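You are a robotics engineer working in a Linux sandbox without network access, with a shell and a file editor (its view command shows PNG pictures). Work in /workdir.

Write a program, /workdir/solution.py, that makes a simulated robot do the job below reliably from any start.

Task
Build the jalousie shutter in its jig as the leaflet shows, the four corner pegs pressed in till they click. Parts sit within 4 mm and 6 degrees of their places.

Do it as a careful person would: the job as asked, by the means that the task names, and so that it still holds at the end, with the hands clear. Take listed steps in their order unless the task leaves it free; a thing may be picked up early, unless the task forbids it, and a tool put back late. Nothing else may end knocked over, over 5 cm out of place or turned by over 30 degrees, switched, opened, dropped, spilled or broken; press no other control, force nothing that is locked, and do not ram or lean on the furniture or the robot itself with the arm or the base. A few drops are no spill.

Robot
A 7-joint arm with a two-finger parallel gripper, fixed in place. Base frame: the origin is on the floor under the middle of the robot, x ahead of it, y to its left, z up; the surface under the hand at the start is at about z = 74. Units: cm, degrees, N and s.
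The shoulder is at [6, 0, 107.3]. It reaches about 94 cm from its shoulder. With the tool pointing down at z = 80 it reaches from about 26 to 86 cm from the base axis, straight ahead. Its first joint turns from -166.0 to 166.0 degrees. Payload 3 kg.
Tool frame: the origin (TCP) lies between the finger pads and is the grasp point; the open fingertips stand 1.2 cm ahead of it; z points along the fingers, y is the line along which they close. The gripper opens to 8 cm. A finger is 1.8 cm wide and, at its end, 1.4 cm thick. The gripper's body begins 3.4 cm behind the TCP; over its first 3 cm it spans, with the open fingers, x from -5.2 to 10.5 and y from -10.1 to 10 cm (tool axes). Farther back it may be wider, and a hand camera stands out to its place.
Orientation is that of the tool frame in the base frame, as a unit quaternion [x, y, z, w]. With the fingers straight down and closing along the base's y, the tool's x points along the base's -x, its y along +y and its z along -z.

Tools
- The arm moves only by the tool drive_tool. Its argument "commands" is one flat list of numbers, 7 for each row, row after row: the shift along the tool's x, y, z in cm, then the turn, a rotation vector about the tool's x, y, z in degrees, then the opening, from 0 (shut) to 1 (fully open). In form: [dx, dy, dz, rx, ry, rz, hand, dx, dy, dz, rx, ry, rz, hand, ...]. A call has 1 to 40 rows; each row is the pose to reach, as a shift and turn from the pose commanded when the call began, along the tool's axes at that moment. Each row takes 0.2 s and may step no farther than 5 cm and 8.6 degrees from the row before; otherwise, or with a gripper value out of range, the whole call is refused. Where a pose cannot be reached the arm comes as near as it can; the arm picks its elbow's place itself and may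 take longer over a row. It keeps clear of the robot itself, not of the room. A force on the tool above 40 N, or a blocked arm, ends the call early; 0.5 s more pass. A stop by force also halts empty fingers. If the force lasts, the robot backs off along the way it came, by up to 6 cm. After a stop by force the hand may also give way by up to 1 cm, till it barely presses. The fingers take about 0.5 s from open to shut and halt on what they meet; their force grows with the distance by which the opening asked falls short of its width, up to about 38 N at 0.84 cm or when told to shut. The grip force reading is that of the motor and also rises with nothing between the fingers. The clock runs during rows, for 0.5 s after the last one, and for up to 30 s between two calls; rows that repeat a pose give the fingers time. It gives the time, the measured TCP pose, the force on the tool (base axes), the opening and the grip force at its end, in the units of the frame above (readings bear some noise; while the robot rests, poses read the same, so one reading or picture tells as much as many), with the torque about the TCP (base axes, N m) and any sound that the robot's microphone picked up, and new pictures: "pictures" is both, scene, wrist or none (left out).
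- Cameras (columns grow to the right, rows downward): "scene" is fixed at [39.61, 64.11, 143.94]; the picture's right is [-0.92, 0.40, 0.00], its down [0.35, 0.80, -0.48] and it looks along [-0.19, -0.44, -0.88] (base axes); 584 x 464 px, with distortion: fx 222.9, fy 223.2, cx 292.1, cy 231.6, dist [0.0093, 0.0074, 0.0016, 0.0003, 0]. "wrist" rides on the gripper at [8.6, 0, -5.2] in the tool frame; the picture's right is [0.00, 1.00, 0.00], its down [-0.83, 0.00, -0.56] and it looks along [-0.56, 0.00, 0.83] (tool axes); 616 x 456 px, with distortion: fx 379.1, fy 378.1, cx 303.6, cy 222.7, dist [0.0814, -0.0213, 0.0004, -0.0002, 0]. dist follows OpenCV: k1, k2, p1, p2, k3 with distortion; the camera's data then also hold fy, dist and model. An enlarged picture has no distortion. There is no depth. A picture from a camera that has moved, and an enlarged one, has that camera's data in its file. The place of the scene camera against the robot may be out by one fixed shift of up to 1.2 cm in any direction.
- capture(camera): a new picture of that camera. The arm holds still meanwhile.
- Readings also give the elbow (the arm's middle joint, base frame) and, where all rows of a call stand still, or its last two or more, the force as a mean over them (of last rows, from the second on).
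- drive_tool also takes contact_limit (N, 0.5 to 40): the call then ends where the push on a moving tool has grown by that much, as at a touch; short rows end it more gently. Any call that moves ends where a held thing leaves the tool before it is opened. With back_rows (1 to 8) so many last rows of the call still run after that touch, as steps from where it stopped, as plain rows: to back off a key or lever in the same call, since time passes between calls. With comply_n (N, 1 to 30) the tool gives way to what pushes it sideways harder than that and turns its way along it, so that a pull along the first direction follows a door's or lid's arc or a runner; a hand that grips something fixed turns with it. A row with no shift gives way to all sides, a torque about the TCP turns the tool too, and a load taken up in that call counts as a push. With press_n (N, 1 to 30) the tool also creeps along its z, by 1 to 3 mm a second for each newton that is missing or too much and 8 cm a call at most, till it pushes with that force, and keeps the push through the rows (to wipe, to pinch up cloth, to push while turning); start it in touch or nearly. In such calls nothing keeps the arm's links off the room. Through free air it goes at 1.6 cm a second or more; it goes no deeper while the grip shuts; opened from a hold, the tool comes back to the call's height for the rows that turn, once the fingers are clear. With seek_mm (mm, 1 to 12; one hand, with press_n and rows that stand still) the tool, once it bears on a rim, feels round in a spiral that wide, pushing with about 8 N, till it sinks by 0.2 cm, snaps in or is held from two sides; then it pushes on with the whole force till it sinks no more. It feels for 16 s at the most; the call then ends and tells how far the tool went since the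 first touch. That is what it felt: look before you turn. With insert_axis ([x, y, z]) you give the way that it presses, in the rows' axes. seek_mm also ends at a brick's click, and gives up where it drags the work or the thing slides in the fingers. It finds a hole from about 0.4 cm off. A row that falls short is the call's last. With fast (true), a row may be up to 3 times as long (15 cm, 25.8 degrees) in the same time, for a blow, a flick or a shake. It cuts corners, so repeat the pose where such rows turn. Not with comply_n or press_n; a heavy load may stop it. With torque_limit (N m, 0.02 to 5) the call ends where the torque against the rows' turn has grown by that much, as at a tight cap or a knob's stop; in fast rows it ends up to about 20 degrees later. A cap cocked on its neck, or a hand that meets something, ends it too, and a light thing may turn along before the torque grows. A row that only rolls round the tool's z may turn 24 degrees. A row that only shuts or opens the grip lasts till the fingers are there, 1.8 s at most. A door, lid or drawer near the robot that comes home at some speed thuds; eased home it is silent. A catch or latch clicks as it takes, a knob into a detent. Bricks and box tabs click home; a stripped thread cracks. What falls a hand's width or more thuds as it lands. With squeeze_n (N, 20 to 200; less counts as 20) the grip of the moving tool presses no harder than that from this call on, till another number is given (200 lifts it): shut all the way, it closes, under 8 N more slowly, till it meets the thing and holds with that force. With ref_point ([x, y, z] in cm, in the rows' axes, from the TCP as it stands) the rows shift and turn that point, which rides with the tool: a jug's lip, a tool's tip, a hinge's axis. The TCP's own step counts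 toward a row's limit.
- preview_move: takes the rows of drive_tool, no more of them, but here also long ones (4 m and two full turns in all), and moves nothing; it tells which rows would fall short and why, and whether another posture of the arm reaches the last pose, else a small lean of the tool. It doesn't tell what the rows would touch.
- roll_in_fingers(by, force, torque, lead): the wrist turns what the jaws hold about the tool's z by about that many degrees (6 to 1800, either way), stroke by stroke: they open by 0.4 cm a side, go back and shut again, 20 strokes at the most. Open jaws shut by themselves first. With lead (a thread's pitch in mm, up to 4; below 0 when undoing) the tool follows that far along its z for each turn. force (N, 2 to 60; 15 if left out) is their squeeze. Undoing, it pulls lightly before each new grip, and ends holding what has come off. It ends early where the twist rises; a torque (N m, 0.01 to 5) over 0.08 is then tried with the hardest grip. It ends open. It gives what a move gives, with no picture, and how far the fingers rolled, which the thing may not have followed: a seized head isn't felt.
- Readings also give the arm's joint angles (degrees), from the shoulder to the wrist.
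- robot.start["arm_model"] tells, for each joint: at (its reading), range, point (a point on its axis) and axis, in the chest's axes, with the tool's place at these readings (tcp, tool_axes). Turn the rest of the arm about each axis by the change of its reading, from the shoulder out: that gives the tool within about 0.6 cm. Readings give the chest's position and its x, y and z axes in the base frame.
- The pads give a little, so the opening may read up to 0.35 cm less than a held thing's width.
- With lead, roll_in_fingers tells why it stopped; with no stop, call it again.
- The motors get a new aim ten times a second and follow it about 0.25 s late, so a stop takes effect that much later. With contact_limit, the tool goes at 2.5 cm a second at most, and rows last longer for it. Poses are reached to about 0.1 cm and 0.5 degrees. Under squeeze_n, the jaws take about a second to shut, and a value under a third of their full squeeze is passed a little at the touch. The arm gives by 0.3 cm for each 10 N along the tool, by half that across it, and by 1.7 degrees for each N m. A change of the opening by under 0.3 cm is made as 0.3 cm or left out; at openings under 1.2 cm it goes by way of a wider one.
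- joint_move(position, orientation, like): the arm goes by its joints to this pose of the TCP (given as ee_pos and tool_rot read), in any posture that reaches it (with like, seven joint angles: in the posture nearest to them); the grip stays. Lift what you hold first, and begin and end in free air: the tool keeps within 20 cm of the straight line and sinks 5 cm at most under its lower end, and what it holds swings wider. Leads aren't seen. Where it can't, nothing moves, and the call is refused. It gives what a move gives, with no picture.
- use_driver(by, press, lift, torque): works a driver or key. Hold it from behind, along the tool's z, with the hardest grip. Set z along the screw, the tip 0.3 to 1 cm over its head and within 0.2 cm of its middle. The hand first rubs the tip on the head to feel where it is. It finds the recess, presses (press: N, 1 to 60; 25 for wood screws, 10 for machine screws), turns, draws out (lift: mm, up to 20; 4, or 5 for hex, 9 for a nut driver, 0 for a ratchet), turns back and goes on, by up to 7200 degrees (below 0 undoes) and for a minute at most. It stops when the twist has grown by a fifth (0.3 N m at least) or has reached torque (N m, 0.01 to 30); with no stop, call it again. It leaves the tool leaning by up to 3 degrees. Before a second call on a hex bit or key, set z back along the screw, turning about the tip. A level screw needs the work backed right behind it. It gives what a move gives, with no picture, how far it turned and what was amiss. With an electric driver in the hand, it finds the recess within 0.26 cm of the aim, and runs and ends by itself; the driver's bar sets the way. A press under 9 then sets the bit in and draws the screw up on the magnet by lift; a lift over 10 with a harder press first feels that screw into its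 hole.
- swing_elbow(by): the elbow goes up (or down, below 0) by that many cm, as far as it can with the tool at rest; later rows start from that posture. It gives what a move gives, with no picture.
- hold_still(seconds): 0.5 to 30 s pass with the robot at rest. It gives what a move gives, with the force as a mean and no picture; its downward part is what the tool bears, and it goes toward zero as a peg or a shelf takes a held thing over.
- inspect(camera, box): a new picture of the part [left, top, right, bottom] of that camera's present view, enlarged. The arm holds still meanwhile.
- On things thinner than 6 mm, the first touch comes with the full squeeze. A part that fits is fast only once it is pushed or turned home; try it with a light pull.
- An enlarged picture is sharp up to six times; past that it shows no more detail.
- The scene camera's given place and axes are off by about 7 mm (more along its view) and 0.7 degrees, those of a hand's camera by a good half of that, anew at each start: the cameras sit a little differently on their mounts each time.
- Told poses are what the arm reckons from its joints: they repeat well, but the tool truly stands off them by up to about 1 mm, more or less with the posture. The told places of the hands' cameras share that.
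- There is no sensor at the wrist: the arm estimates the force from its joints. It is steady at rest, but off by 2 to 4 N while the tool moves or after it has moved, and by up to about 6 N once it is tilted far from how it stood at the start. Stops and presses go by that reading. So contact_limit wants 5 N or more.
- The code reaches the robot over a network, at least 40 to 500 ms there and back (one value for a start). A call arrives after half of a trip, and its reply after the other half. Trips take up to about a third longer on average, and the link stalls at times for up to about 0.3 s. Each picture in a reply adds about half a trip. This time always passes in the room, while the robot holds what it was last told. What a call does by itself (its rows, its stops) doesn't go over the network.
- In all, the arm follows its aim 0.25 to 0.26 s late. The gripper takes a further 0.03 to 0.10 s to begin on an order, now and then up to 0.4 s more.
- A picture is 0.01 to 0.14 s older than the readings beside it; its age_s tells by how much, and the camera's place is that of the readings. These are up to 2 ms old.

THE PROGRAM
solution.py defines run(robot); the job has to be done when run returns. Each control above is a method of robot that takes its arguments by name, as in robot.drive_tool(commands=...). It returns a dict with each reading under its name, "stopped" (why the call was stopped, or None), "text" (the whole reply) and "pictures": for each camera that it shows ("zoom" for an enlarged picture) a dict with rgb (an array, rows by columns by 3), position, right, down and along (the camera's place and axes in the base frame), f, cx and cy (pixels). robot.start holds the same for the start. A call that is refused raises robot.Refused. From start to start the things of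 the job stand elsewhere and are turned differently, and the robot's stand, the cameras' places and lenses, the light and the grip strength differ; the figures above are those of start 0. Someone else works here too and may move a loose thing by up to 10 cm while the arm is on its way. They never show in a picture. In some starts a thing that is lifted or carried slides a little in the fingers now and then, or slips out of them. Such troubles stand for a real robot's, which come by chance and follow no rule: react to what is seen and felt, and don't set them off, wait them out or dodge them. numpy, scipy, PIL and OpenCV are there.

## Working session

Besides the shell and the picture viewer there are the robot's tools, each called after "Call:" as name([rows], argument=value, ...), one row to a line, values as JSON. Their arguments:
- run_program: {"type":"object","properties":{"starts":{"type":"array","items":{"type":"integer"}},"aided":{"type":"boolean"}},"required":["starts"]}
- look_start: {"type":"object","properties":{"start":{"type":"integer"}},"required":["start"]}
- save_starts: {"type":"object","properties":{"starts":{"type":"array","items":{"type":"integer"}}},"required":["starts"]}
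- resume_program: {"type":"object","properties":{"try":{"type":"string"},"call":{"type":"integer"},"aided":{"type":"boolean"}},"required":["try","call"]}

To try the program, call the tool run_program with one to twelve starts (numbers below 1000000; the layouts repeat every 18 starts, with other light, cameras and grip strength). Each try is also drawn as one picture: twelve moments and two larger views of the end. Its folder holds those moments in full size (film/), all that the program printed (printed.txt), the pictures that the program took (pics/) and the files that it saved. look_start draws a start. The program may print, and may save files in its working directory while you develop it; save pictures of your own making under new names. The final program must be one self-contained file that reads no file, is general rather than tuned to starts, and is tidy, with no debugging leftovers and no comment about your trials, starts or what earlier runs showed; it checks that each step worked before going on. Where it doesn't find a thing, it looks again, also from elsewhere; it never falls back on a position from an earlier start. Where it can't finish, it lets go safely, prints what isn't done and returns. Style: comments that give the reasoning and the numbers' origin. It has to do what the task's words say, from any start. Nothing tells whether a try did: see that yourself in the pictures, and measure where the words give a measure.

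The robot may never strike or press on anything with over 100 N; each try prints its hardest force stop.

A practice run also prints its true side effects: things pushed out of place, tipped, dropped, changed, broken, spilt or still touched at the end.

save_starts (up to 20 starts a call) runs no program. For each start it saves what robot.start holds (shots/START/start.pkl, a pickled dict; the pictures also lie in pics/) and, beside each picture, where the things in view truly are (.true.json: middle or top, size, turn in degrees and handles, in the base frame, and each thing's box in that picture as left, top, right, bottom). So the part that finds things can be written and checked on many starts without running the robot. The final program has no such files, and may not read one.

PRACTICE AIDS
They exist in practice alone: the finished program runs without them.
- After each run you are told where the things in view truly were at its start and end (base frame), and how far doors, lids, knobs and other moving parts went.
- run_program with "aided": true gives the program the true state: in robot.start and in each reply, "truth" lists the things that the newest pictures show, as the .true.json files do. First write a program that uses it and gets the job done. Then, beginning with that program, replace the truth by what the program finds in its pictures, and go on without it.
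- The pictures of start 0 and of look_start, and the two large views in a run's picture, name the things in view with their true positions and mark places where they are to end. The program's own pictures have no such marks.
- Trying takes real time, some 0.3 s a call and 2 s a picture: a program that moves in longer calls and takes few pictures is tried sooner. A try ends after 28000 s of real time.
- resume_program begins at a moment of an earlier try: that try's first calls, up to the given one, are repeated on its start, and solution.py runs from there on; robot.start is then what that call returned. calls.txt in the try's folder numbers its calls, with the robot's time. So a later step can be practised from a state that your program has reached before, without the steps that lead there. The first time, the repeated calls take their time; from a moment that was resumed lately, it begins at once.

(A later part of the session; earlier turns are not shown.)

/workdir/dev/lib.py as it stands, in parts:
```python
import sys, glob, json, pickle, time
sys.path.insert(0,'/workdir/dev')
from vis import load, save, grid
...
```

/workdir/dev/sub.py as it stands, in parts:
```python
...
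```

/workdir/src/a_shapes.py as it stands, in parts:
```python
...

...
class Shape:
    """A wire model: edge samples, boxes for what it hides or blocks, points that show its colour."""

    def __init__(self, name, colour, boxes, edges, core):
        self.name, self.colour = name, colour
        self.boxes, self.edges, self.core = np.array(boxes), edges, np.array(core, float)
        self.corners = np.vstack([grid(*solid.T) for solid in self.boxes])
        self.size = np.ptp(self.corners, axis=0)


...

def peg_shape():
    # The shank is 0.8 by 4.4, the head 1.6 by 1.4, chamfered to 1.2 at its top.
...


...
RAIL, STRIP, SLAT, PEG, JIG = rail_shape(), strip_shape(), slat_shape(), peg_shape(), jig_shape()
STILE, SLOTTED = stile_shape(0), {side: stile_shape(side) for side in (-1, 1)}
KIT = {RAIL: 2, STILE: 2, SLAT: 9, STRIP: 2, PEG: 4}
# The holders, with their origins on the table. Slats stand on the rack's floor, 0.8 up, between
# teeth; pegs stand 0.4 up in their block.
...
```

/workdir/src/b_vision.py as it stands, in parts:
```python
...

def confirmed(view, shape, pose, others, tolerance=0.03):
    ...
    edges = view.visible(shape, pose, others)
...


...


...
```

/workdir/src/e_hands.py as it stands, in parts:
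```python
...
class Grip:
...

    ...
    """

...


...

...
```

```bash
cd /workdir && python3 - <<'E'
import sys; sys.path.insert(0,'/workdir/dev')
from sub import *
sub('a','''    """A wire model: edge samples, boxes for what it hides or blocks, points that show its colour."""

    def __init__(self, name, colour, boxes, edges, core):
        self.name, self.colour = name, colour
''','''    """A wire model: edge samples, boxes for what it hides or blocks, points that show its colour.

    Its edges are true to within tolerance.
    """

    def __init__(self, name, colour, boxes, edges, core, tolerance=0.03):
        self.name, self.colour, self.tolerance = name, colour, tolerance
''')
sub('a','''def peg_shape():''','''def held_slat_shape():
    """A slat from close by, where the corners of its ends show as bright bands.

    Its rounded flanks seem to shift with the light, so only these short edges tell how deep and how
    level it sits in the fingers. That is why they count five times.
    """
    edges = [SLAT.edges[abs(SLAT.edges[:, 4]) < 0.5]]
    for end, up in itertools.product((-1, 1), repeat=2):
        band = (end * X + up * Z) / np.sqrt(2)
        for x, z, face in ((7.9, 1.81, end * X), (7.81, 1.9, up * Z)):
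            edges += 5 * [line((end * x, -0.2, up * z), (end * x, 0.2, up * z), face, band)]
    return Shape('slat', 'white', SLAT.boxes, np.vstack(edges), SLAT.core, 0.05)


def peg_shape():''')
sub('a','''STILE, SLOTTED = stile_shape(0), {side: stile_shape(side) for side in (-1, 1)}
''','''STILE, SLOTTED = stile_shape(0), {side: stile_shape(side) for side in (-1, 1)}
HELD_SLAT = held_slat_shape()
''')
sub('b','''def confirmed(view, shape, pose, others, tolerance=0.03):
    """The edge samples that should show, and which of them the view has within a pixel and tolerance cm."""''','''def confirmed(view, shape, pose, others, slack=0.0):
    """The edge samples that should show, and which of them the view has within a pixel and slack cm."""''')
sub('b','''(abs(misses) < 0.9 + tolerance * scale)''','''(abs(misses) < 0.9 + (shape.tolerance + slack) * scale)''')
sub('b','''def sharpness(view, shape, pose, others=(), tolerance=0.03):''','''def sharpness(view, shape, pose, others=(), slack=0.0):''')
sub('b','''confirmed(view, shape, pose, others, tolerance)
''','''confirmed(view, shape, pose, others, slack)
''')
sub('e','''    proof: how much better the picture has to fit before it is believed to have turned in them.
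    """

    def __init__(self, offsets, bites, plays, spread, proof=0.08):
        self.offsets, self.bites, self.plays, self.spread, self.proof = offsets, bites, plays, spread, proof
''','''    swing: how far it may turn in them. proof: how much better the picture has to fit before that is believed.
    """

    def __init__(self, offsets, bites, plays, spread, swing=35, proof=0.08):
        self.offsets, self.bites, self.plays = offsets, bites, plays
        self.spread, self.swing, self.proof = spread, swing, proof
''')
sub('e','''(0.05, 0.1, 0.15, 0.3, 0.3, 0.01), 0.25)}''','''(0.05, 0.1, 0.15, 0.3, 0.3, 0.01), 20, 0.25)}''')
between('e','''        load, others = self.arm.load, self.bench.fixed
''','''        show('held', view''','''        load, others = self.arm.load, self.bench.fixed
        on_its_side, grip = abs(load.pose[1, 2]) > 0.7, GRIPS[load.shape.name]
        shape = HELD_SLAT if load.shape is SLAT and not on_its_side else load.shape
        last, settled = view.tool @ load.pose, view.tool @ self.settled
        spread = np.take(grip.spread, (0, 2, 1, 3, 5, 4) if on_its_side else range(6))
        pose = refine([view], shape, last, spread, others, CLOSE_FIT, settled)
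        score = sharpness(view, shape, pose, others)
        dbg('tight', offset(settled, pose), round(score, 2))  #DBG
        # Between flat pads a part can only sink or be pushed up, and turn about them.
        pads, up = view.tool.copy(), way_out(view.tool)
        pads[:3, 0], pads[:3, 2] = np.cross(pads[:3, 1], up), up
        for swing, proof in ((0, 0.06), (grip.swing, grip.proof)):
            if score + proof >= 1:
                break
            # It turns about a point that may be 0.4 off the pads' middle.
            slides = span(0.4 * np.sin(np.radians(swing)), 0.1), [0], np.arange(-1.8, 0.65, 0.1), [0], span(swing, 0.5), [0]
            slid = best_nearby(view, shape, last, slides, 0.05, others, pads)
            slid = refine([view], shape, slid, spread, others, CLOSE_FIT)
            dbg('slid', offset(pads, slid @ inv(settled) @ pads), round(score, 2), round(sharpness(view, shape, slid, others), 2), loud=sharpness(view, shape, slid, others) > score + proof)  #DBG
            gain = sharpness(view, shape, slid, others) - score
            if shape is PEG:
                # So little of a peg shows that a pose which hides its faint shank would win by its share.
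                old, new = (confirmed(view, shape, either, others)[1].sum() for either in (pose, slid))
                dbg('count', old, new, loud=gain > proof)  #DBG
                gain = min(gain, new / (old + 1) - 1)
            if gain > proof:
                pose, score, self.settled = slid, sharpness(view, shape, slid, others), inv(view.tool) @ slid
''')
E
sed -n '/def in_hand/,/return score/p' src/e_hands.py
cat > dev/replayall.py <<'E'
from lib import *
import re, types, vis
def dbg(*a,**k): pass
names={'rail':RAIL,'stile':STILE,'slat':SLAT,'cover strip':STRIP,'peg':PEG}
keep=[]; n=0
for d in sorted(glob.glob('/workdir/runs/'+sys.argv[1])):
    log=open(d+'/log.txt').read().split('\n'); first=None; h=None
    for l in log:
        if l.startswith('plan '): h=None; first=None
        if l.startswith('tight') and first is None: first=np.array(re.search(r'\[(.*)\]',l).group(1).split(),float)
        m=re.search(r'\[ (o\d+_held) \]',l)
        if not m: continue
        p=pickle.load(open(d+'/'+m.group(1)+'.pkl','rb')); name=p['things'][0][0]
        if name not in sys.argv[2].split(','): continue
        v=loadv(d+'/'+m.group(1)+'.pkl'); old=inv(v.tool)@v.things[0][1]
        if h is None:
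            plan=old@inv(from_six(first)); sh=names[name]
            if sh is STILE: sh=max(SLOTTED.values(),key=lambda s:sharpness(v,s,v.things[0][1]))
            h=Hands(types.SimpleNamespace(load=Thing(sh,plan)),types.SimpleNamespace(fixed=[])); h.settled=plan; k=0
        k+=1
        if k>3: continue
        sc=h.in_hand(v); n+=1; new=h.arm.load.pose; diff=abs(apply(new,sh.corners)-apply(old,sh.corners)).max()
        if diff>float(sys.argv[3]):
            print(v.name[14:-9],name,'new',offset(plan,new),'old',offset(plan,old),round(sc,2))
            keep+=[overlay(v,[(sh,v.tool@q)],0.8) for q in (old,new)]
print(n)
if keep: vis.save('/workdir/v/a.png',vis.grid(keep[:12],4))
E
cd dev; time python3 replayall.py '04[345]_*' 'rail,stile,cover strip,peg' 0.25
```

```text
    def in_hand(self, view):
        """Measures how the load sits in the fingers, and tells how well the picture bears that out."""
        load, others = self.arm.load, self.bench.fixed
        on_its_side, grip = abs(load.pose[1, 2]) > 0.7, GRIPS[load.shape.name]
        shape = HELD_SLAT if load.shape is SLAT and not on_its_side else load.shape
        last, settled = view.tool @ load.pose, view.tool @ self.settled
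        spread = np.take(grip.spread, (0, 2, 1, 3, 5, 4) if on_its_side else range(6))
        pose = refine([view], shape, last, spread, others, CLOSE_FIT, settled)
        score = sharpness(view, shape, pose, others)
        dbg('tight', offset(settled, pose), round(score, 2))  #DBG
        # Between flat pads a part can only sink or be pushed up, and turn about them.
        pads, up = view.tool.copy(), way_out(view.tool)
        pads[:3, 0], pads[:3, 2] = np.cross(pads[:3, 1], up), up
        for swing, proof in ((0, 0.06), (grip.swing, grip.proof)):
            if score + proof >= 1:
                break
            # It turns about a point that may be 0.4 off the pads' middle.
            slides = span(0.4 * np.sin(np.radians(swing)), 0.1), [0], np.arange(-1.8, 0.65, 0.1), [0], span(swing, 0.5), [0]
            slid = best_nearby(view, shape, last, slides, 0.05, others, pads)
            slid = refine([view], shape, slid, spread, others, CLOSE_FIT)
            dbg('slid', offset(pads, slid @ inv(settled) @ pads), round(score, 2), round(sharpness(view, shape, slid, others), 2), loud=sharpness(view, shape, slid, others) > score + proof)  #DBG
            gain = sharpness(view, shape, slid, others) - score
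            if shape is PEG:
                # So little of a peg shows that a pose which hides its faint shank would win by its share.
                old, new = (confirmed(view, shape, either, others)[1].sum() for either in (pose, slid))
                dbg('count', old, new, loud=gain > proof)  #DBG
                gain = min(gain, new / (old + 1) - 1)
            if gain > proof:
                pose, score, self.settled = slid, sharpness(view, shape, slid, others), inv(view.tool) @ slid
        show('held', view, [Thing(shape, pose)])  #DBG
        if score < 0.55: dbg('in hand', shape.name, round(score, 2), _N[1], loud=True)  #DBG
        load.pose = inv(view.tool) @ pose
        return score
tight [-0.06  0.02  0.01 -0.03  0.26 -0.18] 1.0
tight [-0.07  0.02  0.   -0.02  0.2  -0.15] 1.0
tight [-0.07  0.01  0.    0.    0.15 -0.13] 1.0
tight [ 0.04 -0.03 -0.01 -0.03  0.06  0.08] 1.0
tight [ 0.04 -0.02  0.02 -0.02 -0.24  0.08] 1.0
tight [ 0.03 -0.02  0.02 -0.01 -0.2   0.08] 1.0
tight [-0.    0.03 -0.02 -0.01  0.2   0.04] 1.0
tight [-0.    0.03 -0.04 -0.    0.04  0.01] 0.98
tight [-0.    0.02 -0.03 -0.01  0.14  0.01] 1.0
tight [-0.    0.03  0.06 -0.   -0.    0.07] 1.0
tight [ 0.    0.03  0.07 -0.    0.07  0.04] 1.0
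tight [ 0.    0.03  0.07 -0.    0.07  0.01] 1.0
tight [ 0.02  0.    0.03 -0.   -0.07  0.17] 1.0
tight [ 0.01 -0.02  0.27 -0.   -0.88  0.06] 0.33
slid [ 0.08 -0.02  0.63  0.    0.6   0.18] 0.33 0.5
slid [ 0.12 -0.03 -0.03  0.01  7.24  0.01] 0.5 1.0
tight [-0.   -0.   -0.01  0.01  0.06 -0.01] 1.0
tight [ 0.05 -0.03  0.01  0.01 -0.08 -0.08] 0.99
tight [ 0.03 -0.03  0.04 -0.   -0.18 -0.07] 0.99
tight [ 0.02 -0.03  0.02 -0.01 -0.12 -0.07] 0.99
tight [ 0.04 -0.01 -0.   -0.02 -0.1   0.06] 1.0
tight [ 0.04 -0.   -0.    0.01 -0.15  0.03] 1.0
tight [ 0.04 -0.    0.01  0.   -0.25  0.03] 1.0
tight [ 0.06 -0.02 -0.02 -0.06  0.24  0.02] 1.0
tight [ 0.06 -0.01  0.03 -0.04 -0.19  0.08] 1.0
tight [ 0.05 -0.01  0.03 -0.03 -0.16  0.09] 1.0
tight [ 0.    0.01 -0.02  0.   -0.02 -0.01] 1.0
tight [-0.    0.01 -0.01  0.    0.08 -0.01] 1.0
tight [-0.    0.01 -0.01  0.01  0.1   0.01] 1.0
tight [-0.    0.01 -0.04 -0.02  0.07 -0.06] 0.89
slid [-0.   -0.01 -0.05  0.02 -0.02 -0.05] 0.89 0.9
slid [-0.01 -0.01 -0.05  0.02  0.06 -0.06] 0.89 0.91
tight [ 0.    0.02 -0.06 -0.01 -0.09 -0.07] 1.0
tight [-0.    0.02 -0.05 -0.02  0.04 -0.06] 1.0
tight [0.03 0.   0.04 0.   0.07 0.06] 1.0
tight [ 0.01 -0.    0.12 -0.   -0.26  0.05] 0.98
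tight [-0.01 -0.01  0.09 -0.01  0.01  0.05] 0.97
tight [ 0.04  0.03 -0.02  0.    0.45  0.22] 1.0
tight [0.02 0.02 0.06 0.   0.07 0.16] 0.98
tight [ 0.03  0.01  0.09 -0.   -0.04  0.15] 0.95
tight [ 0.05 -0.04  0.05 -0.05  0.35  0.04] 0.99
tight [ 0.05 -0.04  0.03 -0.03  0.56  0.09] 0.99
tight [ 0.05 -0.04  0.04 -0.04  0.48  0.06] 1.0
tight [ 0.02  0.04  0.1  -0.06  0.28 -0.1 ] 1.0
tight [ 0.01  0.04  0.06 -0.03 -0.19 -0.07] 1.0
tight [ 0.01  0.04  0.09 -0.08  0.23 -0.08] 1.0
tight [ 0.    0.03  0.09 -0.01  0.16  0.05] 1.0
tight [ 0.    0.04  0.09 -0.    0.15  0.05] 1.0
tight [ 0.    0.04  0.09 -0.01  0.22  0.03] 0.96
tight [ 0.    0.04  0.04 -0.01  0.09 -0.03] 1.0
tight [ 0.    0.04  0.04 -0.01  0.13 -0.01] 1.0
tight [ 0.    0.04  0.04 -0.02  0.14 -0.04] 1.0
tight [ 0.01 -0.01  0.06 -0.    0.06  0.13] 1.0
tight [-0.02 -0.02  0.11  0.   -0.12  0.1 ] 0.98
tight [-0.02 -0.01  0.07 -0.    0.01  0.12] 0.99
tight [-0.06 -0.03  0.02  0.    0.2   0.05] 1.0
tight [-0.07 -0.03  0.03  0.    0.12  0.01] 0.91
slid [-0.07 -0.04  0.05  0.    0.12  0.02] 0.91 0.91
slid [-0.07 -0.04  0.05  0.    0.12  0.02] 0.91 0.91
tight [-0.06 -0.04  0.07  0.    0.01  0.01] 0.91
slid [-0.06 -0.04  0.08  0.   -0.03 -0.01] 0.91 0.89
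slid [-0.06 -0.04  0.08  0.   -0.03 -0.01] 0.91 0.89
tight [ 0.07  0.02  0.04 -0.02  0.12  0.04] 1.0
tight [ 0.06  0.02  0.05 -0.   -0.    0.03] 1.0
tight [ 0.06  0.02  0.08 -0.01 -0.24  0.02] 1.0
tight [ 0.02  0.01  0.01  0.05 -0.08 -0.02] 1.0
tight [ 0.02  0.02  0.04  0.03 -0.33  0.01] 1.0
tight [ 0.01  0.02  0.03  0.02 -0.28  0.02] 1.0
tight [ 0.   -0.02  0.02 -0.    0.18 -0.01] 1.0
tight [ 0.   -0.02  0.01  0.    0.17 -0.02] 0.99
tight [ 0.   -0.02  0.01 -0.    0.16 -0.04] 1.0
tight [-0.   -0.02 -0.01  0.01  0.26 -0.05] 0.99
tight [-0.   -0.02 -0.02  0.    0.22 -0.03] 0.99
tight [-0.   -0.02 -0.01  0.01  0.28 -0.01] 1.0
tight [0.06 0.03 0.02 0.   0.07 0.04] 1.0
tight [ 0.02  0.03  0.03 -0.01  0.09  0.03] 0.99
tight [ 0.05  0.02  0.11  0.   -0.3  -0.01] 0.98
tight [ 0.    0.02  0.07 -0.01  0.14 -0.02] 1.0
tight [ 0.    0.   -0.31 -0.01  2.73 -0.09] 0.93
slid [ 0.04  0.03  0.32 -0.01  1.21 -0.04] 0.93 0.87
tight [ 0.   -0.01 -0.32 -0.01  2.74 -0.13] 0.91
slid [ 0.06  0.02  0.1  -0.02  3.3  -0.11] 0.91 0.92
slid [ 0.06  0.02  0.08 -0.02  3.51 -0.08] 0.91 0.91
tight [ 0.01  0.   -0.   -0.01  0.22  0.05] 0.99
tight [0.01 0.   0.01 0.01 0.06 0.01] 1.0
tight [ 0.    0.01  0.02 -0.    0.04  0.01] 1.0
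tight [ 0.05  0.    0.02 -0.08  0.07  0.08] 1.0
tight [ 0.04  0.    0.05 -0.05 -0.12  0.06] 1.0
tight [ 0.05  0.    0.04 -0.03 -0.12  0.04] 1.0
tight [ 0.   -0.01  0.05  0.    0.33 -0.17] 1.0
tight [ 0.   -0.01  0.05 -0.    0.35 -0.13] 1.0
tight [ 0.   -0.01  0.04  0.01  0.25 -0.1 ] 1.0
tight [ 0.   -0.01  0.02 -0.    0.17 -0.02] 1.0
tight [ 0.   -0.01  0.01  0.    0.15 -0.05] 1.0
tight [ 0.   -0.01  0.02 -0.    0.19 -0.07] 1.0
tight [0.08 0.02 0.04 0.   0.08 0.06] 1.0
tight [ 0.06  0.01  0.12  0.   -0.27  0.01] 0.99
tight [ 0.06  0.01  0.1  -0.   -0.18  0.01] 0.94
tight [ 0.03 -0.   -0.03  0.    0.27 -0.02] 1.0
tight [ 0.   -0.    0.01 -0.    0.08 -0.06] 0.98
tight [-0.01 -0.   -0.01 -0.    0.19 -0.02] 0.99
tight [ 0.01 -0.04  0.02  0.02  0.37  0.02] 0.97
tight [ 0.   -0.03 -0.    0.02  0.32 -0.03] 1.0
tight [-0.   -0.04 -0.01  0.03  0.01 -0.01] 0.96
tight [ 0.05  0.04 -0.01 -0.02  0.07 -0.12] 0.97
tight [ 0.05  0.04  0.03 -0.   -0.25 -0.06] 0.99
tight [ 0.04  0.04  0.03  0.   -0.25 -0.04] 1.0
tight [-0.   -0.04 -0.03  0.01  0.03 -0.  ] 0.87
slid [-0.    0.04 -0.03 -0.01 -0.03 -0.  ] 0.87 0.87
slid [-0.01  0.04 -0.04 -0.01  0.04  0.01] 0.87 0.88
tight [ 0.   -0.04 -0.04  0.02  0.01  0.04] 0.96
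tight [ 0.   -0.04 -0.03  0.02  0.04  0.06] 0.99
tight [ 0.   -0.04 -0.01  0.    0.02  0.02] 0.77
slid [-0.    0.04 -0.01 -0.   -0.02  0.02] 0.77 0.77
slid [-0.01  0.04 -0.02 -0.    0.07  0.02] 0.77 0.75
tight [ 0.   -0.04 -0.01  0.01 -0.13  0.06] 1.0
tight [ 0.   -0.04 -0.01  0.    0.08  0.06] 1.0
tight [ 0.05  0.03 -0.01  0.    0.3  -0.07] 0.99
tight [ 0.03  0.02  0.08  0.   -0.09 -0.09] 0.79
slid [ 0.03  0.04  0.06  0.01 -0.04 -0.09] 0.79 0.79
slid [ 0.03  0.04  0.04  0.    0.29 -0.04] 0.79 0.8
tight [ 0.02  0.02  0.07  0.    0.1  -0.09] 0.87
slid [ 0.03  0.03  0.09 -0.   -0.01 -0.11] 0.87 0.89
slid [ 0.03  0.03  0.09 -0.   -0.01 -0.11] 0.87 0.89
tight [-0.05  0.03 -0.44 -0.    3.06 -0.04] 1.0
tight [-0.05  0.03 -0.31  0.    2.48 -0.06] 0.76
slid [-0.    0.04  0.03  0.01  3.01 -0.05] 0.76 0.75
slid [-0.    0.04  0.04  0.01  2.95 -0.05] 0.76 0.76
tight [-0.06  0.01 -0.32 -0.    2.57 -0.1 ] 0.79
slid [-0.    0.04  0.04  0.    2.96 -0.06] 0.79 0.79
slid [ 0.    0.04  0.02  0.    3.17 -0.03] 0.79 0.78
tight [ 0.05  0.   -0.02 -0.05  0.3  -0.02] 0.99
tight [ 0.04  0.01  0.04 -0.01 -0.29  0.02] 1.0
tight [ 0.04  0.01  0.03  0.   -0.25  0.03] 1.0
tight [ 0.06 -0.    0.02  0.03 -0.13 -0.12] 1.0
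tight [ 0.06  0.01  0.04  0.01 -0.33 -0.02] 1.0
tight [ 0.06  0.01  0.05  0.02 -0.4  -0.01] 1.0
tight [ 0.   -0.01  0.08 -0.    0.23  0.07] 0.99
tight [ 0.   -0.01  0.06  0.    0.13  0.05] 1.0
tight [ 0.   -0.01  0.08 -0.01  0.29  0.01] 1.0
tight [ 0.   -0.01  0.    0.    0.2   0.01] 1.0
tight [-0.    0.04 -0.01 -0.   -0.04  0.08] 1.0
tight [ 0.    0.04 -0.01 -0.   -0.09 -1.5 ] 0.99
tight [-0.    0.01  0.07  0.01 -0.3  -0.08] 0.99
tight [-0.    0.01  0.05 -0.   -0.09 -0.03] 1.0
tight [-0.    0.01  0.06 -0.   -0.2  -0.03] 1.0
tight [0.   0.04 0.01 0.   0.42 0.19] 1.0
tight [-0.01  0.03  0.13 -0.01 -0.06  0.13] 0.92
slid [-0.02  0.01  0.12 -0.    0.02  0.2 ] 0.92 0.93
tight [-0.01  0.03  0.12 -0.   -0.01  0.14] 1.0
tight [ 0.07 -0.03 -0.01  0.    0.07 -0.3 ] 0.99
tight [ 0.06 -0.02 -0.01  0.    0.11 -0.24] 0.97
tight [ 0.06 -0.02  0.02  0.   -0.03 -0.24] 0.96
tight [ 0.01  0.02  0.12 -0.03  0.03 -0.  ] 0.96
tight [ 0.01  0.02  0.12  0.03  0.   -0.  ] 0.96
tight [ 0.01  0.02  0.12 -0.01  0.02 -0.  ] 0.94
slid [-0.01  0.02  0.12  0.    0.02  0.  ] 0.94 0.94
count 46 45
tight [ 0.01  0.01  0.15 -0.01  0.02  0.  ] 0.91
slid [ 0.    0.01  0.16 -0.02  0.01  0.  ] 0.91 0.91
count 44 44
tight [0.01 0.01 0.15 0.02 0.01 0.  ] 0.94
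slid [ 0.01  0.02  0.15  0.    0.02 -0.  ] 0.94 0.94
count 45 45
tight [ 0.01  0.01  0.15  0.02  0.01 -0.  ] 0.94
slid [0.01 0.02 0.15 0.03 0.02 0.  ] 0.94 0.94
count 45 45
tight [ 0.01  0.01  0.11 -0.    0.02 -0.  ] 0.94
slid [-0.01  0.01  0.12 -0.01  0.    0.  ] 0.94 0.96
count 46 47
tight [ 0.01  0.01  0.11  0.02  0.   -0.  ] 0.94
slid [-0.    0.02  0.11  0.01  0.01 -0.  ] 0.94 0.94
count 46 46
tight [ 0.01  0.01  0.11 -0.01  0.02 -0.  ] 0.94
slid [ 0.    0.01  0.11  0.    0.01 -0.  ] 0.94 0.94
count 46 46
tight [ 0.01  0.    0.07 -0.02  0.01 -0.  ] 0.98
tight [ 0.01  0.    0.07 -0.04  0.02  0.  ] 0.96
tight [ 0.01  0.    0.07 -0.01  0.01 -0.  ] 0.96
tight [-0.07 -0.04  0.05  0.14  0.48  0.24] 0.97
tight [-0.08 -0.04  0.04  0.12  0.45  0.2 ] 1.0
tight [-0.07 -0.04  0.03  0.11  0.33  0.19] 0.99
tight [ 0.05  0.02  0.01 -0.01  0.07 -0.05] 0.98
tight [ 0.05  0.02  0.01 -0.03 -0.07  0.  ] 0.99
tight [-0.05 -0.03  0.07 -0.05  0.27 -0.11] 1.0
tight [-0.05 -0.03  0.06 -0.02  0.25 -0.08] 1.0
tight [-0.05 -0.03  0.07 -0.03  0.25 -0.08] 1.0
tight [ 0.   -0.03  0.01  0.01  0.14 -0.01] 0.9
slid [-0.    0.03  0.01 -0.01 -0.14 -0.01] 0.9 0.9
slid [-0.    0.03  0.01 -0.01 -0.14 -0.01] 0.9 0.9
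tight [ 0.   -0.03  0.01  0.01  0.15  0.04] 0.99
tight [ 0.   -0.02  0.01  0.01  0.16  0.05] 0.96
tight [ 0.   -0.03 -0.05 -0.   -0.06 -0.01] 0.83
slid [ 0.    0.03 -0.05  0.    0.06 -0.01] 0.83 0.83
slid [ 0.    0.03 -0.05  0.    0.06 -0.01] 0.83 0.83
tight [ 0.   -0.03 -0.05  0.01 -0.18  0.04] 0.96
tight [ 0.   -0.03 -0.05  0.   -0.06  0.01] 0.99
tight [ 0.06  0.05 -0.01 -0.    0.16  0.1 ] 0.98
tight [ 0.03  0.05  0.01 -0.    0.1   0.09] 0.88
slid [ 0.03  0.04  0.02 -0.    0.17  0.14] 0.88 0.87
slid [ 0.03  0.04  0.02 -0.    0.08  0.13] 0.88 0.87
tight [ 0.04  0.01  0.16 -0.01 -0.42 -0.03] 0.93
slid [ 0.04  0.02  0.08 -0.   -0.33  0.04] 0.93 0.92
tight [ 0.05  0.03 -0.07 -0.    0.29  0.02] 1.0
tight [ 0.05  0.03 -0.06 -0.    0.33  0.02] 0.87
slid [ 0.05  0.03 -0.02 -0.    0.41  0.04] 0.87 0.86
slid [ 0.05  0.03 -0.02 -0.    0.41  0.04] 0.87 0.86
tight [ 0.04  0.03 -0.02  0.    0.18  0.04] 0.88
slid [ 0.05  0.03 -0.01  0.01  0.32  0.08] 0.88 0.9
slid [ 0.05  0.03 -0.01  0.01  0.32  0.08] 0.88 0.9
tight [0.02 0.02 0.17 0.03 0.   0.  ] 0.71
slid [-0.01  0.03  0.18  0.02 -0.   -0.  ] 0.71 0.71
count 32 32
slid [-0.01  0.03  0.3   0.02 -6.    0.  ] 0.71 0.68
count 32 27
tight [0.02 0.03 0.17 0.02 0.01 0.  ] 0.81
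slid [0.   0.04 0.18 0.04 0.02 0.  ] 0.81 0.81
count 36 36
tight [ 0.01  0.02  0.17  0.    0.02 -0.  ] 0.81
slid [0.   0.03 0.18 0.   0.02 0.  ] 0.81 0.79
count 36 35
tight [ 0.01  0.03  0.11  0.01  0.01 -0.  ] 0.61
slid [-0.01  0.03  0.12  0.    0.   -0.  ] 0.61 0.61
count 29 29
slid [-0.01  0.03  0.11 -0.01  0.51  0.  ] 0.61 0.67
count 29 32
tight [0.01 0.03 0.11 0.01 0.01 0.  ] 0.61
slid [-0.    0.04  0.11  0.01  0.02  0.  ] 0.61 0.59
count 28 27
slid [-0.    0.03  0.1  -0.01  0.52  0.  ] 0.61 0.73
count 28 33
tight [ 0.01  0.03  0.11  0.01  0.01 -0.  ] 0.63
slid [-0.    0.04  0.11  0.01  0.02 -0.  ] 0.63 0.61
count 29 28
slid [ 0.02  0.02 -0.09  0.   10.01 -0.  ] 0.63 0.64
count 29 35
tight [ 0.01  0.04  0.1   0.03 -0.    0.  ] 0.61
slid [-0.02  0.04  0.11  0.03  0.   -0.  ] 0.61 0.63
count 27 28
slid [  0.09   0.02   0.41  -0.01 -18.5   -0.  ] 0.61 0.73
count 27 18
tight [ 0.01  0.03  0.1   0.    0.01 -0.  ] 0.83
slid [-0.01  0.04  0.1   0.02  0.01  0.  ] 0.83 0.83
count 36 36
tight [0.01 0.03 0.1  0.   0.01 0.  ] 0.8
slid [-0.01  0.04  0.1  -0.01  0.01  0.  ] 0.8 0.8
count 35 35
tight [ 0.01  0.04  0.09  0.01  0.01 -0.  ] 0.57
slid [-0.02  0.04  0.1   0.    0.   -0.  ] 0.57 0.58
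count 27 27
slid [ -0.01   0.03   0.49  -0.01 -20.    -0.  ] 0.57 0.82
count 27 20
tight [0.01 0.04 0.09 0.01 0.01 0.  ] 0.84
slid [-0.01  0.04  0.09  0.01  0.01  0.  ] 0.84 0.84
count 39 38
tight [ 0.01  0.03  0.09 -0.02  0.02  0.  ] 0.86
slid [-0.01  0.04  0.09 -0.01  0.01  0.  ] 0.86 0.86
count 39 38
tight [ 0.09 -0.01 -0.01  0.05  0.1  -0.07] 0.99
tight [ 0.09  0.   -0.01  0.03  0.   -0.05] 1.0
tight [ 0.09  0.   -0.02  0.01  0.04 -0.06] 0.99
tight [ 0.07  0.    0.04 -0.09 -0.37  0.23] 1.0
tight [ 0.07 -0.    0.   -0.08 -0.2   0.13] 1.0
tight [ 0.07 -0.    0.02 -0.07 -0.32  0.13] 1.0
tight [ 0.    0.01  0.1  -0.01  0.03  0.1 ] 0.92
slid [-0.   -0.01  0.11  0.01 -0.09  0.09] 0.92 0.92
slid [ 0.19 -0.01  0.1   0.01 -0.03  0.09] 0.92 0.95
tight [-0.    0.01  0.1  -0.    0.01  0.07] 0.92
slid [ 0.   -0.01  0.1   0.01  0.    0.09] 0.92 0.91
slid [ 0.2  -0.01  0.09  0.01  0.02  0.1 ] 0.92 0.95
tight [ 0.    0.01  0.11 -0.01  0.19  0.04] 0.95
tight [-0.    0.01 -0.02  0.    0.14  0.01] 0.97
tight [-0.    0.   -0.02  0.    0.12 -0.03] 0.97
tight [-0.    0.01 -0.01  0.01  0.18 -0.07] 0.99
tight [-0.03 -0.01  0.02  0.   -0.06 -0.08] 1.0
< truncated lines 309-464 >
...0.   -0.05  0.1   0.03 -0.01  0.  ] 0.96
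tight [-0.   -0.05  0.1  -0.01  0.01  0.  ] 1.0
tight [-0.   -0.05  0.12  0.03 -0.01  0.  ] 0.96
tight [-0.   -0.05  0.12  0.03 -0.01  0.  ] 0.94
slid [ 0.03 -0.04  0.12  0.05  0.02 -0.  ] 0.94 0.94
count 46 46
tight [-0.   -0.05  0.12  0.05 -0.03 -0.  ] 0.94
slid [ 0.03 -0.04  0.13  0.08  0.01 -0.  ] 0.94 0.94
count 46 46
tight [-0.01 -0.05  0.09  0.03 -0.02  0.  ] 0.94
slid [ 0.02 -0.05  0.09  0.04 -0.   -0.  ] 0.94 0.94
count 46 46
tight [-0.01 -0.05  0.09  0.02 -0.01 -0.  ] 0.94
slid [ 0.03 -0.05  0.09  0.04  0.01 -0.  ] 0.94 0.94
count 46 46
tight [-0.01 -0.05  0.09  0.02 -0.02 -0.  ] 0.96
tight [-0.02 -0.06  0.1   0.    0.01  0.  ] 0.98
tight [-0.02 -0.05  0.1   0.01 -0.    0.  ] 0.96
tight [-0.02 -0.05  0.1   0.02 -0.02  0.  ] 0.96
tight [-0.02  0.01  0.02 -0.04  0.07 -0.1 ] 0.95
tight [-0.04  0.02  0.01 -0.05  0.18 -0.11] 1.0
tight [-0.05  0.01  0.02 -0.01  0.22 -0.09] 0.99
tight [ 0.06 -0.02  0.03  0.05 -0.31 -0.03] 1.0
tight [ 0.06 -0.01  0.03  0.01 -0.38  0.02] 1.0
tight [ 0.05 -0.01  0.04  0.04 -0.44  0.04] 1.0
tight [ 0.    0.    0.02 -0.01  0.23  0.08] 0.97
tight [ 0.    0.01  0.02 -0.    0.36  0.02] 0.94
slid [-0.01 -0.01  0.02  0.01 -0.4   0.04] 0.94 0.94
tight [ 0.    0.01  0.02 -0.01  0.4   0.01] 0.99
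tight [ 0.    0.01  0.02  0.01  0.05 -0.04] 0.99
tight [ 0.    0.01  0.02  0.    0.19 -0.01] 0.97
tight [0.   0.01 0.04 0.01 0.26 0.  ] 1.0
tight [-0.02 -0.01  0.04  0.    0.06 -0.02] 1.0
tight [-0.03 -0.01  0.07 -0.   -0.04  0.  ] 0.82
slid [-0.03 -0.01  0.07 -0.   -0.07 -0.01] 0.82 0.82
slid [-0.03 -0.01  0.07 -0.   -0.07 -0.01] 0.82 0.82
tight [-0.01 -0.01  0.08 -0.   -0.06 -0.03] 0.92
slid [-0.01 -0.01  0.08 -0.01 -0.09 -0.03] 0.92 0.92
slid [-0.01 -0.01  0.08 -0.01 -0.09 -0.03] 0.92 0.92
tight [ 0.04  0.   -0.01  0.    0.    0.11] 1.0
tight [ 0.03 -0.   -0.02  0.    0.13  0.11] 0.9
slid [ 0.04 -0.02  0.    0.01  0.11  0.13] 0.9 0.9
slid [ 0.04 -0.02  0.    0.01  0.11  0.13] 0.9 0.9
tight [ 0.02  0.   -0.02  0.    0.1   0.12] 0.92
slid [ 0.04 -0.02 -0.    0.02  0.11  0.13] 0.92 0.9
slid [ 0.04 -0.02 -0.    0.02  0.11  0.13] 0.92 0.9
tight [ 0.01 -0.02  0.16 -0.01  0.03 -0.  ] 0.9
slid [ 0.   -0.    0.18 -0.02  0.    0.  ] 0.9 0.89
count 49 49
tight [ 0.01 -0.02  0.16 -0.    0.02  0.  ] 0.88
slid [ 0.02 -0.01  0.16 -0.04  0.02 -0.  ] 0.88 0.88
count 48 47
tight [ 0.01 -0.02  0.16 -0.04  0.05 -0.  ] 0.92
slid [ 0.02 -0.01  0.16 -0.06  0.02  0.  ] 0.92 0.92
count 50 49
tight [ 0.   -0.02  0.11  0.04 -0.03 -0.  ] 0.78
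slid [ 0.   -0.01  0.12  0.06 -0.   -0.  ] 0.78 0.78
count 44 44
tight [ 0.   -0.02  0.11  0.03 -0.01  0.  ] 0.85
slid [ 0.01 -0.01  0.12  0.08  0.01 -0.  ] 0.85 0.81
count 48 46
tight [ 0.   -0.01  0.11  0.03 -0.02 -0.  ] 0.85
slid [ 0.01 -0.01  0.12  0.06  0.01  0.  ] 0.85 0.83
count 48 47
tight [ 0.   -0.01  0.06  0.02 -0.01  0.  ] 0.84
slid [ 0.   -0.01  0.07  0.02 -0.   -0.  ] 0.84 0.83
count 45 45
tight [-0.   -0.02  0.06 -0.01  0.03 -0.  ] 0.9
slid [ 0.01 -0.01  0.06 -0.01  0.01  0.  ] 0.9 0.9
count 49 48
tight [-0.   -0.01  0.06 -0.    0.01 -0.  ] 0.94
tight [-0.   -0.02  0.11  0.01  0.    0.  ] 0.94
tight [-0.   -0.02  0.1   0.02 -0.01 -0.  ] 0.98
tight [-0.   -0.02  0.11  0.02 -0.01  0.  ] 0.96
tight [ 0.09  0.01 -0.06 -0.09  0.02  0.09] 1.0
tight [ 0.09  0.02 -0.06 -0.06  0.01  0.08] 1.0
tight [ 0.08  0.02 -0.03 -0.07 -0.14  0.1 ] 1.0
tight [ 0.02  0.01 -0.03  0.04  0.11 -0.07] 1.0
tight [ 0.02  0.01 -0.02  0.06 -0.04 -0.06] 1.0
tight [ 0.02  0.01 -0.    0.06 -0.18 -0.05] 1.0
tight [ 0.   -0.02  0.03  0.02  0.09  0.12] 0.97
tight [ 0.   -0.02  0.03  0.01  0.14  0.08] 1.0
tight [ 0.   -0.01  0.04  0.01  0.15  0.04] 1.0
tight [ 0.   -0.02 -0.03 -0.01 -0.14  0.01] 0.96
tight [ 0.   -0.02 -0.02 -0.   -0.16  0.02] 0.97
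tight [-0.   -0.02 -0.01 -0.    0.02  0.  ] 1.0
tight [ 0.06  0.02 -0.03 -0.    0.32 -0.01] 0.99
tight [ 0.04  0.01  0.05  0.    0.04 -0.03] 0.97
tight [ 0.04 -0.01  0.16 -0.   -0.3  -0.12] 0.98
tight [ 0.03  0.03 -0.05 -0.    0.11  0.09] 1.0
tight [-0.02  0.03 -0.07  0.    0.33  0.1 ] 0.91
slid [-0.01  0.01 -0.02  0.    0.34  0.12] 0.91 0.91
slid [-0.01  0.01 -0.02  0.    0.29  0.12] 0.91 0.9
tight [ 0.01  0.02 -0.01 -0.   -0.09  0.05] 0.96
tight [ 0.01  0.02  0.07  0.02 -0.   -0.  ] 0.93
slid [-0.02  0.02  0.08  0.01 -0.    0.  ] 0.93 0.91
count 51 49
tight [ 0.01  0.02  0.07 -0.02  0.03 -0.  ] 0.92
slid [-0.02  0.02  0.08 -0.01  0.01 -0.  ] 0.92 0.94
count 50 51
tight [ 0.01  0.02  0.07 -0.    0.01 -0.  ] 0.96
tight [0.01 0.01 0.11 0.   0.01 0.  ] 0.87
slid [-0.    0.01  0.12  0.01  0.   -0.  ] 0.87 0.88
count 47 47
tight [ 0.01  0.01  0.11  0.03  0.   -0.  ] 0.9
slid [0.   0.01 0.11 0.02 0.02 0.  ] 0.9 0.92
count 49 49
tight [ 0.01  0.01  0.11  0.01  0.01 -0.  ] 0.83
slid [0.   0.01 0.12 0.03 0.02 0.  ] 0.83 0.84
count 45 45
tight [ 0.    0.02  0.04  0.02 -0.01  0.  ] 0.9
slid [-0.01  0.02  0.04  0.02  0.    0.  ] 0.9 0.9
count 48 48
tight [ 0.    0.02  0.04  0.03 -0.02  0.  ] 0.94
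tight [ 0.    0.02  0.04  0.02 -0.01  0.  ] 0.94
tight [ 0.01  0.02  0.11  0.01  0.01 -0.  ] 0.92
slid [-0.    0.03  0.12  0.01  0.   -0.  ] 0.92 0.92
count 48 48
tight [ 0.01  0.02  0.11 -0.03  0.02  0.  ] 0.96
tight [ 0.01  0.02  0.11  0.03  0.01 -0.  ] 0.96
tight [ 0.03 -0.01  0.06  0.01  0.06 -0.12] 0.98
tight [ 0.03 -0.01  0.07  0.01 -0.14 -0.09] 0.98
tight [ 0.03 -0.01  0.07 -0.   -0.09 -0.07] 0.99
tight [-0.01  0.01 -0.    0.03  0.29  0.  ] 0.96
tight [-0.02  0.02 -0.03 -0.    0.08 -0.06] 0.99
tight [-0.02  0.02 -0.02 -0.01  0.18 -0.03] 1.0
tight [ 0.    0.01  0.01 -0.01  0.04  0.01] 0.94
slid [-0.   -0.01  0.01  0.01 -0.04  0.01] 0.94 0.94
tight [ 0.    0.02 -0.01 -0.    0.01 -0.03] 0.89
slid [-0.   -0.02 -0.01  0.01 -0.01 -0.04] 0.89 0.89
slid [-0.   -0.02 -0.01  0.01 -0.01 -0.04] 0.89 0.89
tight [ 0.    0.01  0.   -0.01  0.16 -0.06] 0.94
slid [-0.   -0.01  0.    0.01 -0.17 -0.07] 0.94 0.94
tight [ 0.   -0.    0.02  0.01  0.26 -0.07] 0.93
slid [-0.01  0.    0.02 -0.01 -0.26 -0.07] 0.93 0.93
tight [ 0.    0.    0.01  0.01  0.16 -0.03] 0.89
slid [-0.   -0.    0.01 -0.01 -0.16 -0.05] 0.89 0.89
slid [-0.   -0.    0.01 -0.01 -0.16 -0.05] 0.89 0.89
tight [ 0.    0.01  0.03  0.01  0.3  -0.06] 0.97
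tight [-0.   -0.01  0.07  0.    0.15  0.03] 0.99
tight [-0.   -0.01  0.1   0.    0.16  0.04] 0.87
slid [-0.   -0.01  0.13  0.    0.1   0.05] 0.87 0.87
slid [-0.   -0.01  0.14  0.   -0.11  0.03] 0.87 0.87
tight [-0.   -0.01  0.1   0.    0.12  0.01] 0.96
tight [ 0.01  0.01  0.   -0.    0.07  0.12] 1.0
tight [0.01 0.01 0.02 0.   0.08 0.12] 0.87
slid [ 0.01 -0.    0.03  0.    0.11  0.14] 0.87 0.87
slid [ 0.01 -0.    0.03  0.    0.21  0.15] 0.87 0.87
tight [0.01 0.01 0.02 0.   0.06 0.11] 0.85
slid [ 0.01 -0.01  0.03  0.02  0.09  0.13] 0.85 0.85
slid [ 0.01 -0.01  0.03  0.02  0.09  0.13] 0.85 0.85
tight [ 0.01 -0.02  0.14  0.01  0.02 -0.  ] 0.71
slid [ 0.01 -0.01  0.15 -0.01  0.01  0.  ] 0.71 0.71
count 36 36
slid [ 0.01 -0.01  0.11 -0.02  2.    0.  ] 0.71 0.74
count 36 39
tight [ 0.01 -0.02  0.14  0.01  0.01 -0.  ] 0.78
slid [ 0.02 -0.01  0.14 -0.    0.02 -0.  ] 0.78 0.79
count 40 40
tight [ 0.01 -0.02  0.14  0.03 -0.01 -0.  ] 0.86
slid [ 0.02 -0.01  0.14  0.03  0.01 -0.  ] 0.86 0.88
count 44 44
tight [ 0.01 -0.03  0.07  0.01  0.01 -0.  ] 0.91
slid [ 0.01 -0.02  0.09  0.01  0.    0.  ] 0.91 0.94
count 34 34
tight [ 0.01 -0.03  0.08  0.01  0.01 -0.  ] 0.74
slid [ 0.03 -0.02  0.09  0.    0.02 -0.  ] 0.74 0.71
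count 27 26
slid [  0.    -0.02   0.69   0.   -19.98   0.  ] 0.74 0.51
count 27 20
tight [ 0.01 -0.02  0.08  0.01  0.01 -0.  ] 0.76
slid [ 0.02 -0.01  0.09  0.    0.02 -0.  ] 0.76 0.71
count 28 26
tight [ 0.01 -0.03  0.16 -0.    0.03  0.  ] 0.72
slid [ 0.01 -0.01  0.18 -0.02 -0.    0.  ] 0.72 0.74
count 36 36
slid [ 0.01 -0.01  0.2  -0.01 -1.5  -0.  ] 0.72 0.78
count 36 38
tight [ 0.01 -0.03  0.16 -0.01  0.04 -0.  ] 0.7
slid [ 0.03 -0.01  0.16 -0.06  0.02  0.  ] 0.7 0.7
count 35 35
slid [  0.08  -0.02   0.54  -0.02 -19.98  -0.  ] 0.7 0.73
count 35 24
tight [ 0.01 -0.02  0.16  0.03 -0.01 -0.  ] 0.72
slid [ 0.03 -0.    0.16 -0.    0.02 -0.  ] 0.72 0.72
count 36 36
slid [ 0.02 -0.    0.13 -0.    1.52  0.  ] 0.72 0.84
count 36 43
tight [ 0.01 -0.04  0.18  0.01  0.02  0.  ] 0.81
slid [ 0.01 -0.01  0.2  -0.    0.    0.  ] 0.81 0.81
count 40 40
tight [ 0.01 -0.04  0.18  0.02  0.01  0.  ] 0.81
slid [ 0.04 -0.01  0.18 -0.01  0.02 -0.  ] 0.81 0.79
count 40 39
tight [ 0.01 -0.03  0.18  0.02 -0.    0.  ] 0.72
slid [ 0.04 -0.01  0.18  0.02  0.02 -0.  ] 0.72 0.74
count 36 37
slid [ 0.05 -0.01  0.08  0.    4.52 -0.  ] 0.72 0.74
count 36 39
tight [ 0.07 -0.02  0.07  0.03  0.24 -0.1 ] 1.0
tight [ 0.07 -0.    0.09  0.04 -0.   -0.03] 1.0
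tight [ 0.07  0.    0.1   0.03 -0.05 -0.03] 1.0
tight [ 0.01 -0.01 -0.   -0.05  0.04 -0.06] 1.0
tight [ 0.    0.01  0.03 -0.03 -0.22  0.04] 1.0
tight [ 0.01  0.01  0.03 -0.02 -0.22  0.02] 1.0
tight [ 0.    0.    0.01  0.    0.17 -0.04] 0.99
tight [ 0.   -0.    0.01 -0.    0.15 -0.06] 0.99
tight [ 0.   -0.    0.01  0.    0.13 -0.05] 1.0
tight [-0.    0.01  0.05 -0.   -0.26  0.01] 0.98
tight [-0.    0.    0.04  0.   -0.2  -0.02] 0.99
tight [-0.    0.    0.05 -0.   -0.26 -0.02] 1.0
tight [-0.04 -0.    0.03  0.    0.17 -0.04] 1.0
tight [-0.02 -0.01  0.06 -0.    0.08 -0.05] 0.95
tight [-0.04 -0.01  0.1   0.   -0.04 -0.05] 1.0
tight [-0.01 -0.01  0.02 -0.    0.26 -0.11] 1.0
tight [-0.02 -0.   -0.34 -0.    2.72 -0.06] 0.95
tight [ 0.   -0.01 -0.33  0.    2.66 -0.07] 0.94
slid [ 0.05 -0.    0.05 -0.01  3.15 -0.1 ] 0.94 0.94
tight [ 0.01  0.    0.12  0.03 -0.    0.  ] 0.93
slid [-0.    0.01  0.13  0.03  0.   -0.  ] 0.93 0.9
count 39 39
tight [ 0.01  0.01  0.12  0.04 -0.01  0.  ] 0.9
slid [ 0.    0.01  0.12  0.06  0.01 -0.  ] 0.9 0.9
count 38 38
tight [ 0.01  0.    0.12  0.03 -0.    0.  ] 0.95
tight [ 0.01 -0.01  0.15 -0.03  0.03  0.  ] 0.88
slid [-0.    0.    0.16 -0.04 -0.    0.  ] 0.88 0.88
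count 39 39
tight [0.01 0.   0.15 0.02 0.01 0.  ] 0.88
slid [ 0.01  0.01  0.16 -0.02  0.02  0.  ] 0.88 0.88
count 39 39
tight [0.01 0.   0.15 0.03 0.   0.  ] 0.88
slid [ 0.01  0.01  0.16  0.03  0.02 -0.  ] 0.88 0.88
count 39 39
tight [0.01 0.   0.17 0.03 0.   0.  ] 0.88
slid [-0.    0.01  0.18  0.03 -0.   -0.  ] 0.88 0.88
count 37 38
tight [ 0.01 -0.    0.17  0.    0.02 -0.  ] 0.9
slid [ 0.01  0.    0.17  0.02  0.02 -0.  ] 0.9 0.9
count 37 39
tight [ 0.01  0.    0.17  0.02  0.01 -0.  ] 0.9
slid [ 0.01  0.01  0.17  0.01  0.02 -0.  ] 0.9 0.9
count 38 39
tight [ 0.01 -0.01  0.16  0.02  0.01 -0.  ] 0.92
slid [-0.01  0.    0.18 -0.   -0.    0.  ] 0.92 0.92
count 38 38
tight [ 0.01 -0.02  0.16  0.01  0.01 -0.  ] 0.92
slid [ 0.02  0.    0.17 -0.01  0.02 -0.  ] 0.92 0.92
count 38 36
tight [ 0.01 -0.01  0.16  0.01  0.01  0.  ] 0.92
slid [ 0.02  0.01  0.17 -0.    0.01  0.  ] 0.92 0.92
count 38 36
tight [ 0.04 -0.06  0.02  0.02 -0.22 -0.02] 1.0
tight [ 0.05 -0.05  0.03  0.02 -0.3   0.04] 1.0
tight [ 0.05 -0.05  0.03  0.   -0.27  0.03] 1.0
tight [ 0.07 -0.05  0.02 -0.01 -0.01  0.09] 1.0
tight [ 0.07 -0.05  0.04  0.02 -0.25  0.11] 1.0
tight [ 0.06 -0.05  0.04  0.03 -0.18  0.1 ] 1.0
tight [ 0.    0.04  0.06 -0.01  0.23  0.09] 1.0
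tight [-0.    0.05  0.03 -0.01  0.03  0.05] 1.0
tight [ 0.    0.04  0.04 -0.02  0.09  0.07] 1.0
tight [-0.    0.05 -0.01 -0.01  0.27  0.02] 1.0
tight [-0.    0.05 -0.01 -0.01  0.31  0.01] 1.0
tight [-0.    0.05 -0.   -0.01  0.34  0.04] 1.0
tight [-0.   -0.04  0.07  0.   -0.1   0.03] 1.0
tight [-0.01 -0.04  0.11 -0.   -0.25  0.03] 1.0
tight [-0.01 -0.04  0.13 -0.   -0.25  0.04] 1.0
tight [-0.03 -0.    0.05  0.01  0.24  0.33] 1.0
tight [-0.05 -0.01  0.07  0.01  0.14  0.27] 1.0
tight [-0.03 -0.01  0.09 -0.    0.06  0.27] 1.0
tight [-0.   -0.06  0.13 -0.03  0.03  0.  ] 0.93
slid [ 0.02 -0.06  0.14 -0.05  0.    0.  ] 0.93 0.91
count 44 44
tight [-0.   -0.05  0.13  0.02  0.01  0.  ] 0.93
slid [ 0.03 -0.05  0.13 -0.03  0.01  0.  ] 0.93 0.89
count 44 43
tight [ 0.   -0.06  0.13 -0.    0.    0.  ] 0.98
tight [-0.   -0.06  0.1  -0.02  0.02 -0.  ] 0.93
slid [ 0.02 -0.05  0.11 -0.02  0.    0.  ] 0.93 0.93
count 44 43
tight [-0.01 -0.05  0.1   0.02  0.   -0.  ] 0.93
slid [ 0.02 -0.05  0.1  -0.01  0.01  0.  ] 0.93 0.93
count 44 43
tight [-0.   -0.06  0.1   0.01  0.01  0.  ] 0.93
slid [ 0.02 -0.05  0.1   0.01  0.01 -0.  ] 0.93 0.93
count 44 43
tight [-0.   -0.05  0.1   0.01  0.   -0.  ] 0.96
tight [-0.   -0.06  0.1   0.02  0.   -0.  ] 0.93
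slid [ 0.02 -0.05  0.1   0.02  0.01  0.  ] 0.93 0.93
count 44 43
tight [-0.   -0.06  0.1   0.02 -0.   -0.  ] 0.93
slid [ 0.02 -0.05  0.1   0.04  0.01 -0.  ] 0.93 0.93
count 44 43
tight [-0.   -0.05  0.07 -0.03  0.02 -0.  ] 0.96
tight [-0.   -0.05  0.07  0.    0.01 -0.  ] 1.0
tight [-0.   -0.04  0.07  0.01  0.01 -0.  ] 1.0
tight [ 0.05 -0.02  0.03  0.09 -0.03 -0.14] 1.0
tight [ 0.05 -0.02  0.03  0.07 -0.11 -0.12] 1.0
tight [ 0.05 -0.02  0.03  0.04 -0.06 -0.11] 1.0
tight [-0.05  0.02  0.05  0.01  0.22  0.09] 0.97
tight [-0.06  0.02  0.03 -0.    0.1   0.07] 1.0
tight [-0.05  0.02  0.04 -0.02  0.14  0.07] 1.0
tight [-0.    0.02  0.04 -0.   -0.01 -0.01] 0.94
tight [ 0.    0.02  0.04 -0.    0.04  0.02] 0.99
tight [0.   0.02 0.06 0.   0.15 0.02] 1.0
tight [ 0.    0.02  0.01 -0.01 -0.04 -0.06] 1.0
tight [ 0.    0.03  0.01 -0.   -0.1  -0.07] 0.95
tight [ 0.    0.03  0.01 -0.01 -0.02 -0.1 ] 0.99
tight [ 0.04 -0.04  0.06 -0.   -0.   -0.14] 0.99
tight [ 0.03 -0.03  0.05  0.01  0.11 -0.09] 0.95
tight [ 0.03 -0.05  0.1   0.01 -0.06 -0.15] 0.99
tight [ 0.05 -0.04  0.03 -0.    0.13 -0.12] 1.0
tight [ 0.04 -0.03  0.06  0.01  0.09 -0.07] 0.9
slid [ 0.04 -0.02  0.08 -0.    0.03 -0.12] 0.9 0.9
slid [ 0.04 -0.02  0.08 -0.    0.03 -0.12] 0.9 0.9
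tight [ 0.04 -0.04  0.02  0.    0.25 -0.1 ] 0.89
slid [ 0.05 -0.02  0.06 -0.    0.19 -0.13] 0.89 0.9
slid [ 0.05 -0.02  0.06 -0.    0.19 -0.13] 0.89 0.9
tight [-0.   -0.03  0.09  0.    0.01 -0.  ] 0.93
slid [ 0.01 -0.02  0.1  -0.01  0.    0.  ] 0.93 0.96
count 44 45
tight [-0.01 -0.03  0.09 -0.01  0.02  0.  ] 0.93
slid [ 0.02 -0.03  0.09 -0.04  0.01  0.  ] 0.93 0.93
count 44 44
tight [-0.   -0.03  0.09  0.01  0.    0.  ] 0.96
tight [-0.   -0.02  0.08  0.01  0.    0.  ] 0.93
slid [ 0.   -0.02  0.08  0.01 -0.   -0.  ] 0.93 0.93
count 45 45
tight [-0.   -0.02  0.08  0.02 -0.01 -0.  ] 0.76
slid [ 0.01 -0.02  0.08  0.02  0.01 -0.  ] 0.76 0.87
count 37 42
tight [-0.    0.01  0.    0.01 -0.01 -0.  ] 0.89
slid [-0.01  0.    0.    0.02 -0.    0.  ] 0.89 0.89
count 43 43
tight [ 0.01 -0.02  0.13  0.02  0.02 -0.  ] 0.91
slid [ 0.   -0.03  0.14  0.02  0.   -0.  ] 0.91 0.91
count 39 39
tight [ 0.01 -0.02  0.13  0.03  0.02  0.  ] 0.86
slid [ 0.01 -0.02  0.13  0.05  0.01  0.  ] 0.86 0.86
count 38 38
tight [ 0.01 -0.02  0.13  0.03  0.02  0.  ] 0.91
slid [ 0.01 -0.03  0.13  0.06  0.01 -0.  ] 0.91 0.91
count 40 40
tight [-0.01 -0.03  0.04 -0.    0.01 -0.  ] 0.87
slid [ 0.02 -0.02  0.04 -0.01  0.   -0.  ] 0.87 0.87
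count 42 42
tight [-0.01 -0.03  0.04 -0.01  0.02  0.  ] 0.85
slid [ 0.02 -0.03  0.04 -0.02  0.   -0.  ] 0.85 0.85
count 41 41
tight [-0.01 -0.02  0.04  0.01 -0.01  0.  ] 0.96
475
real	0m44.234s
user	0m51.880s
sys	0m0.800s
```

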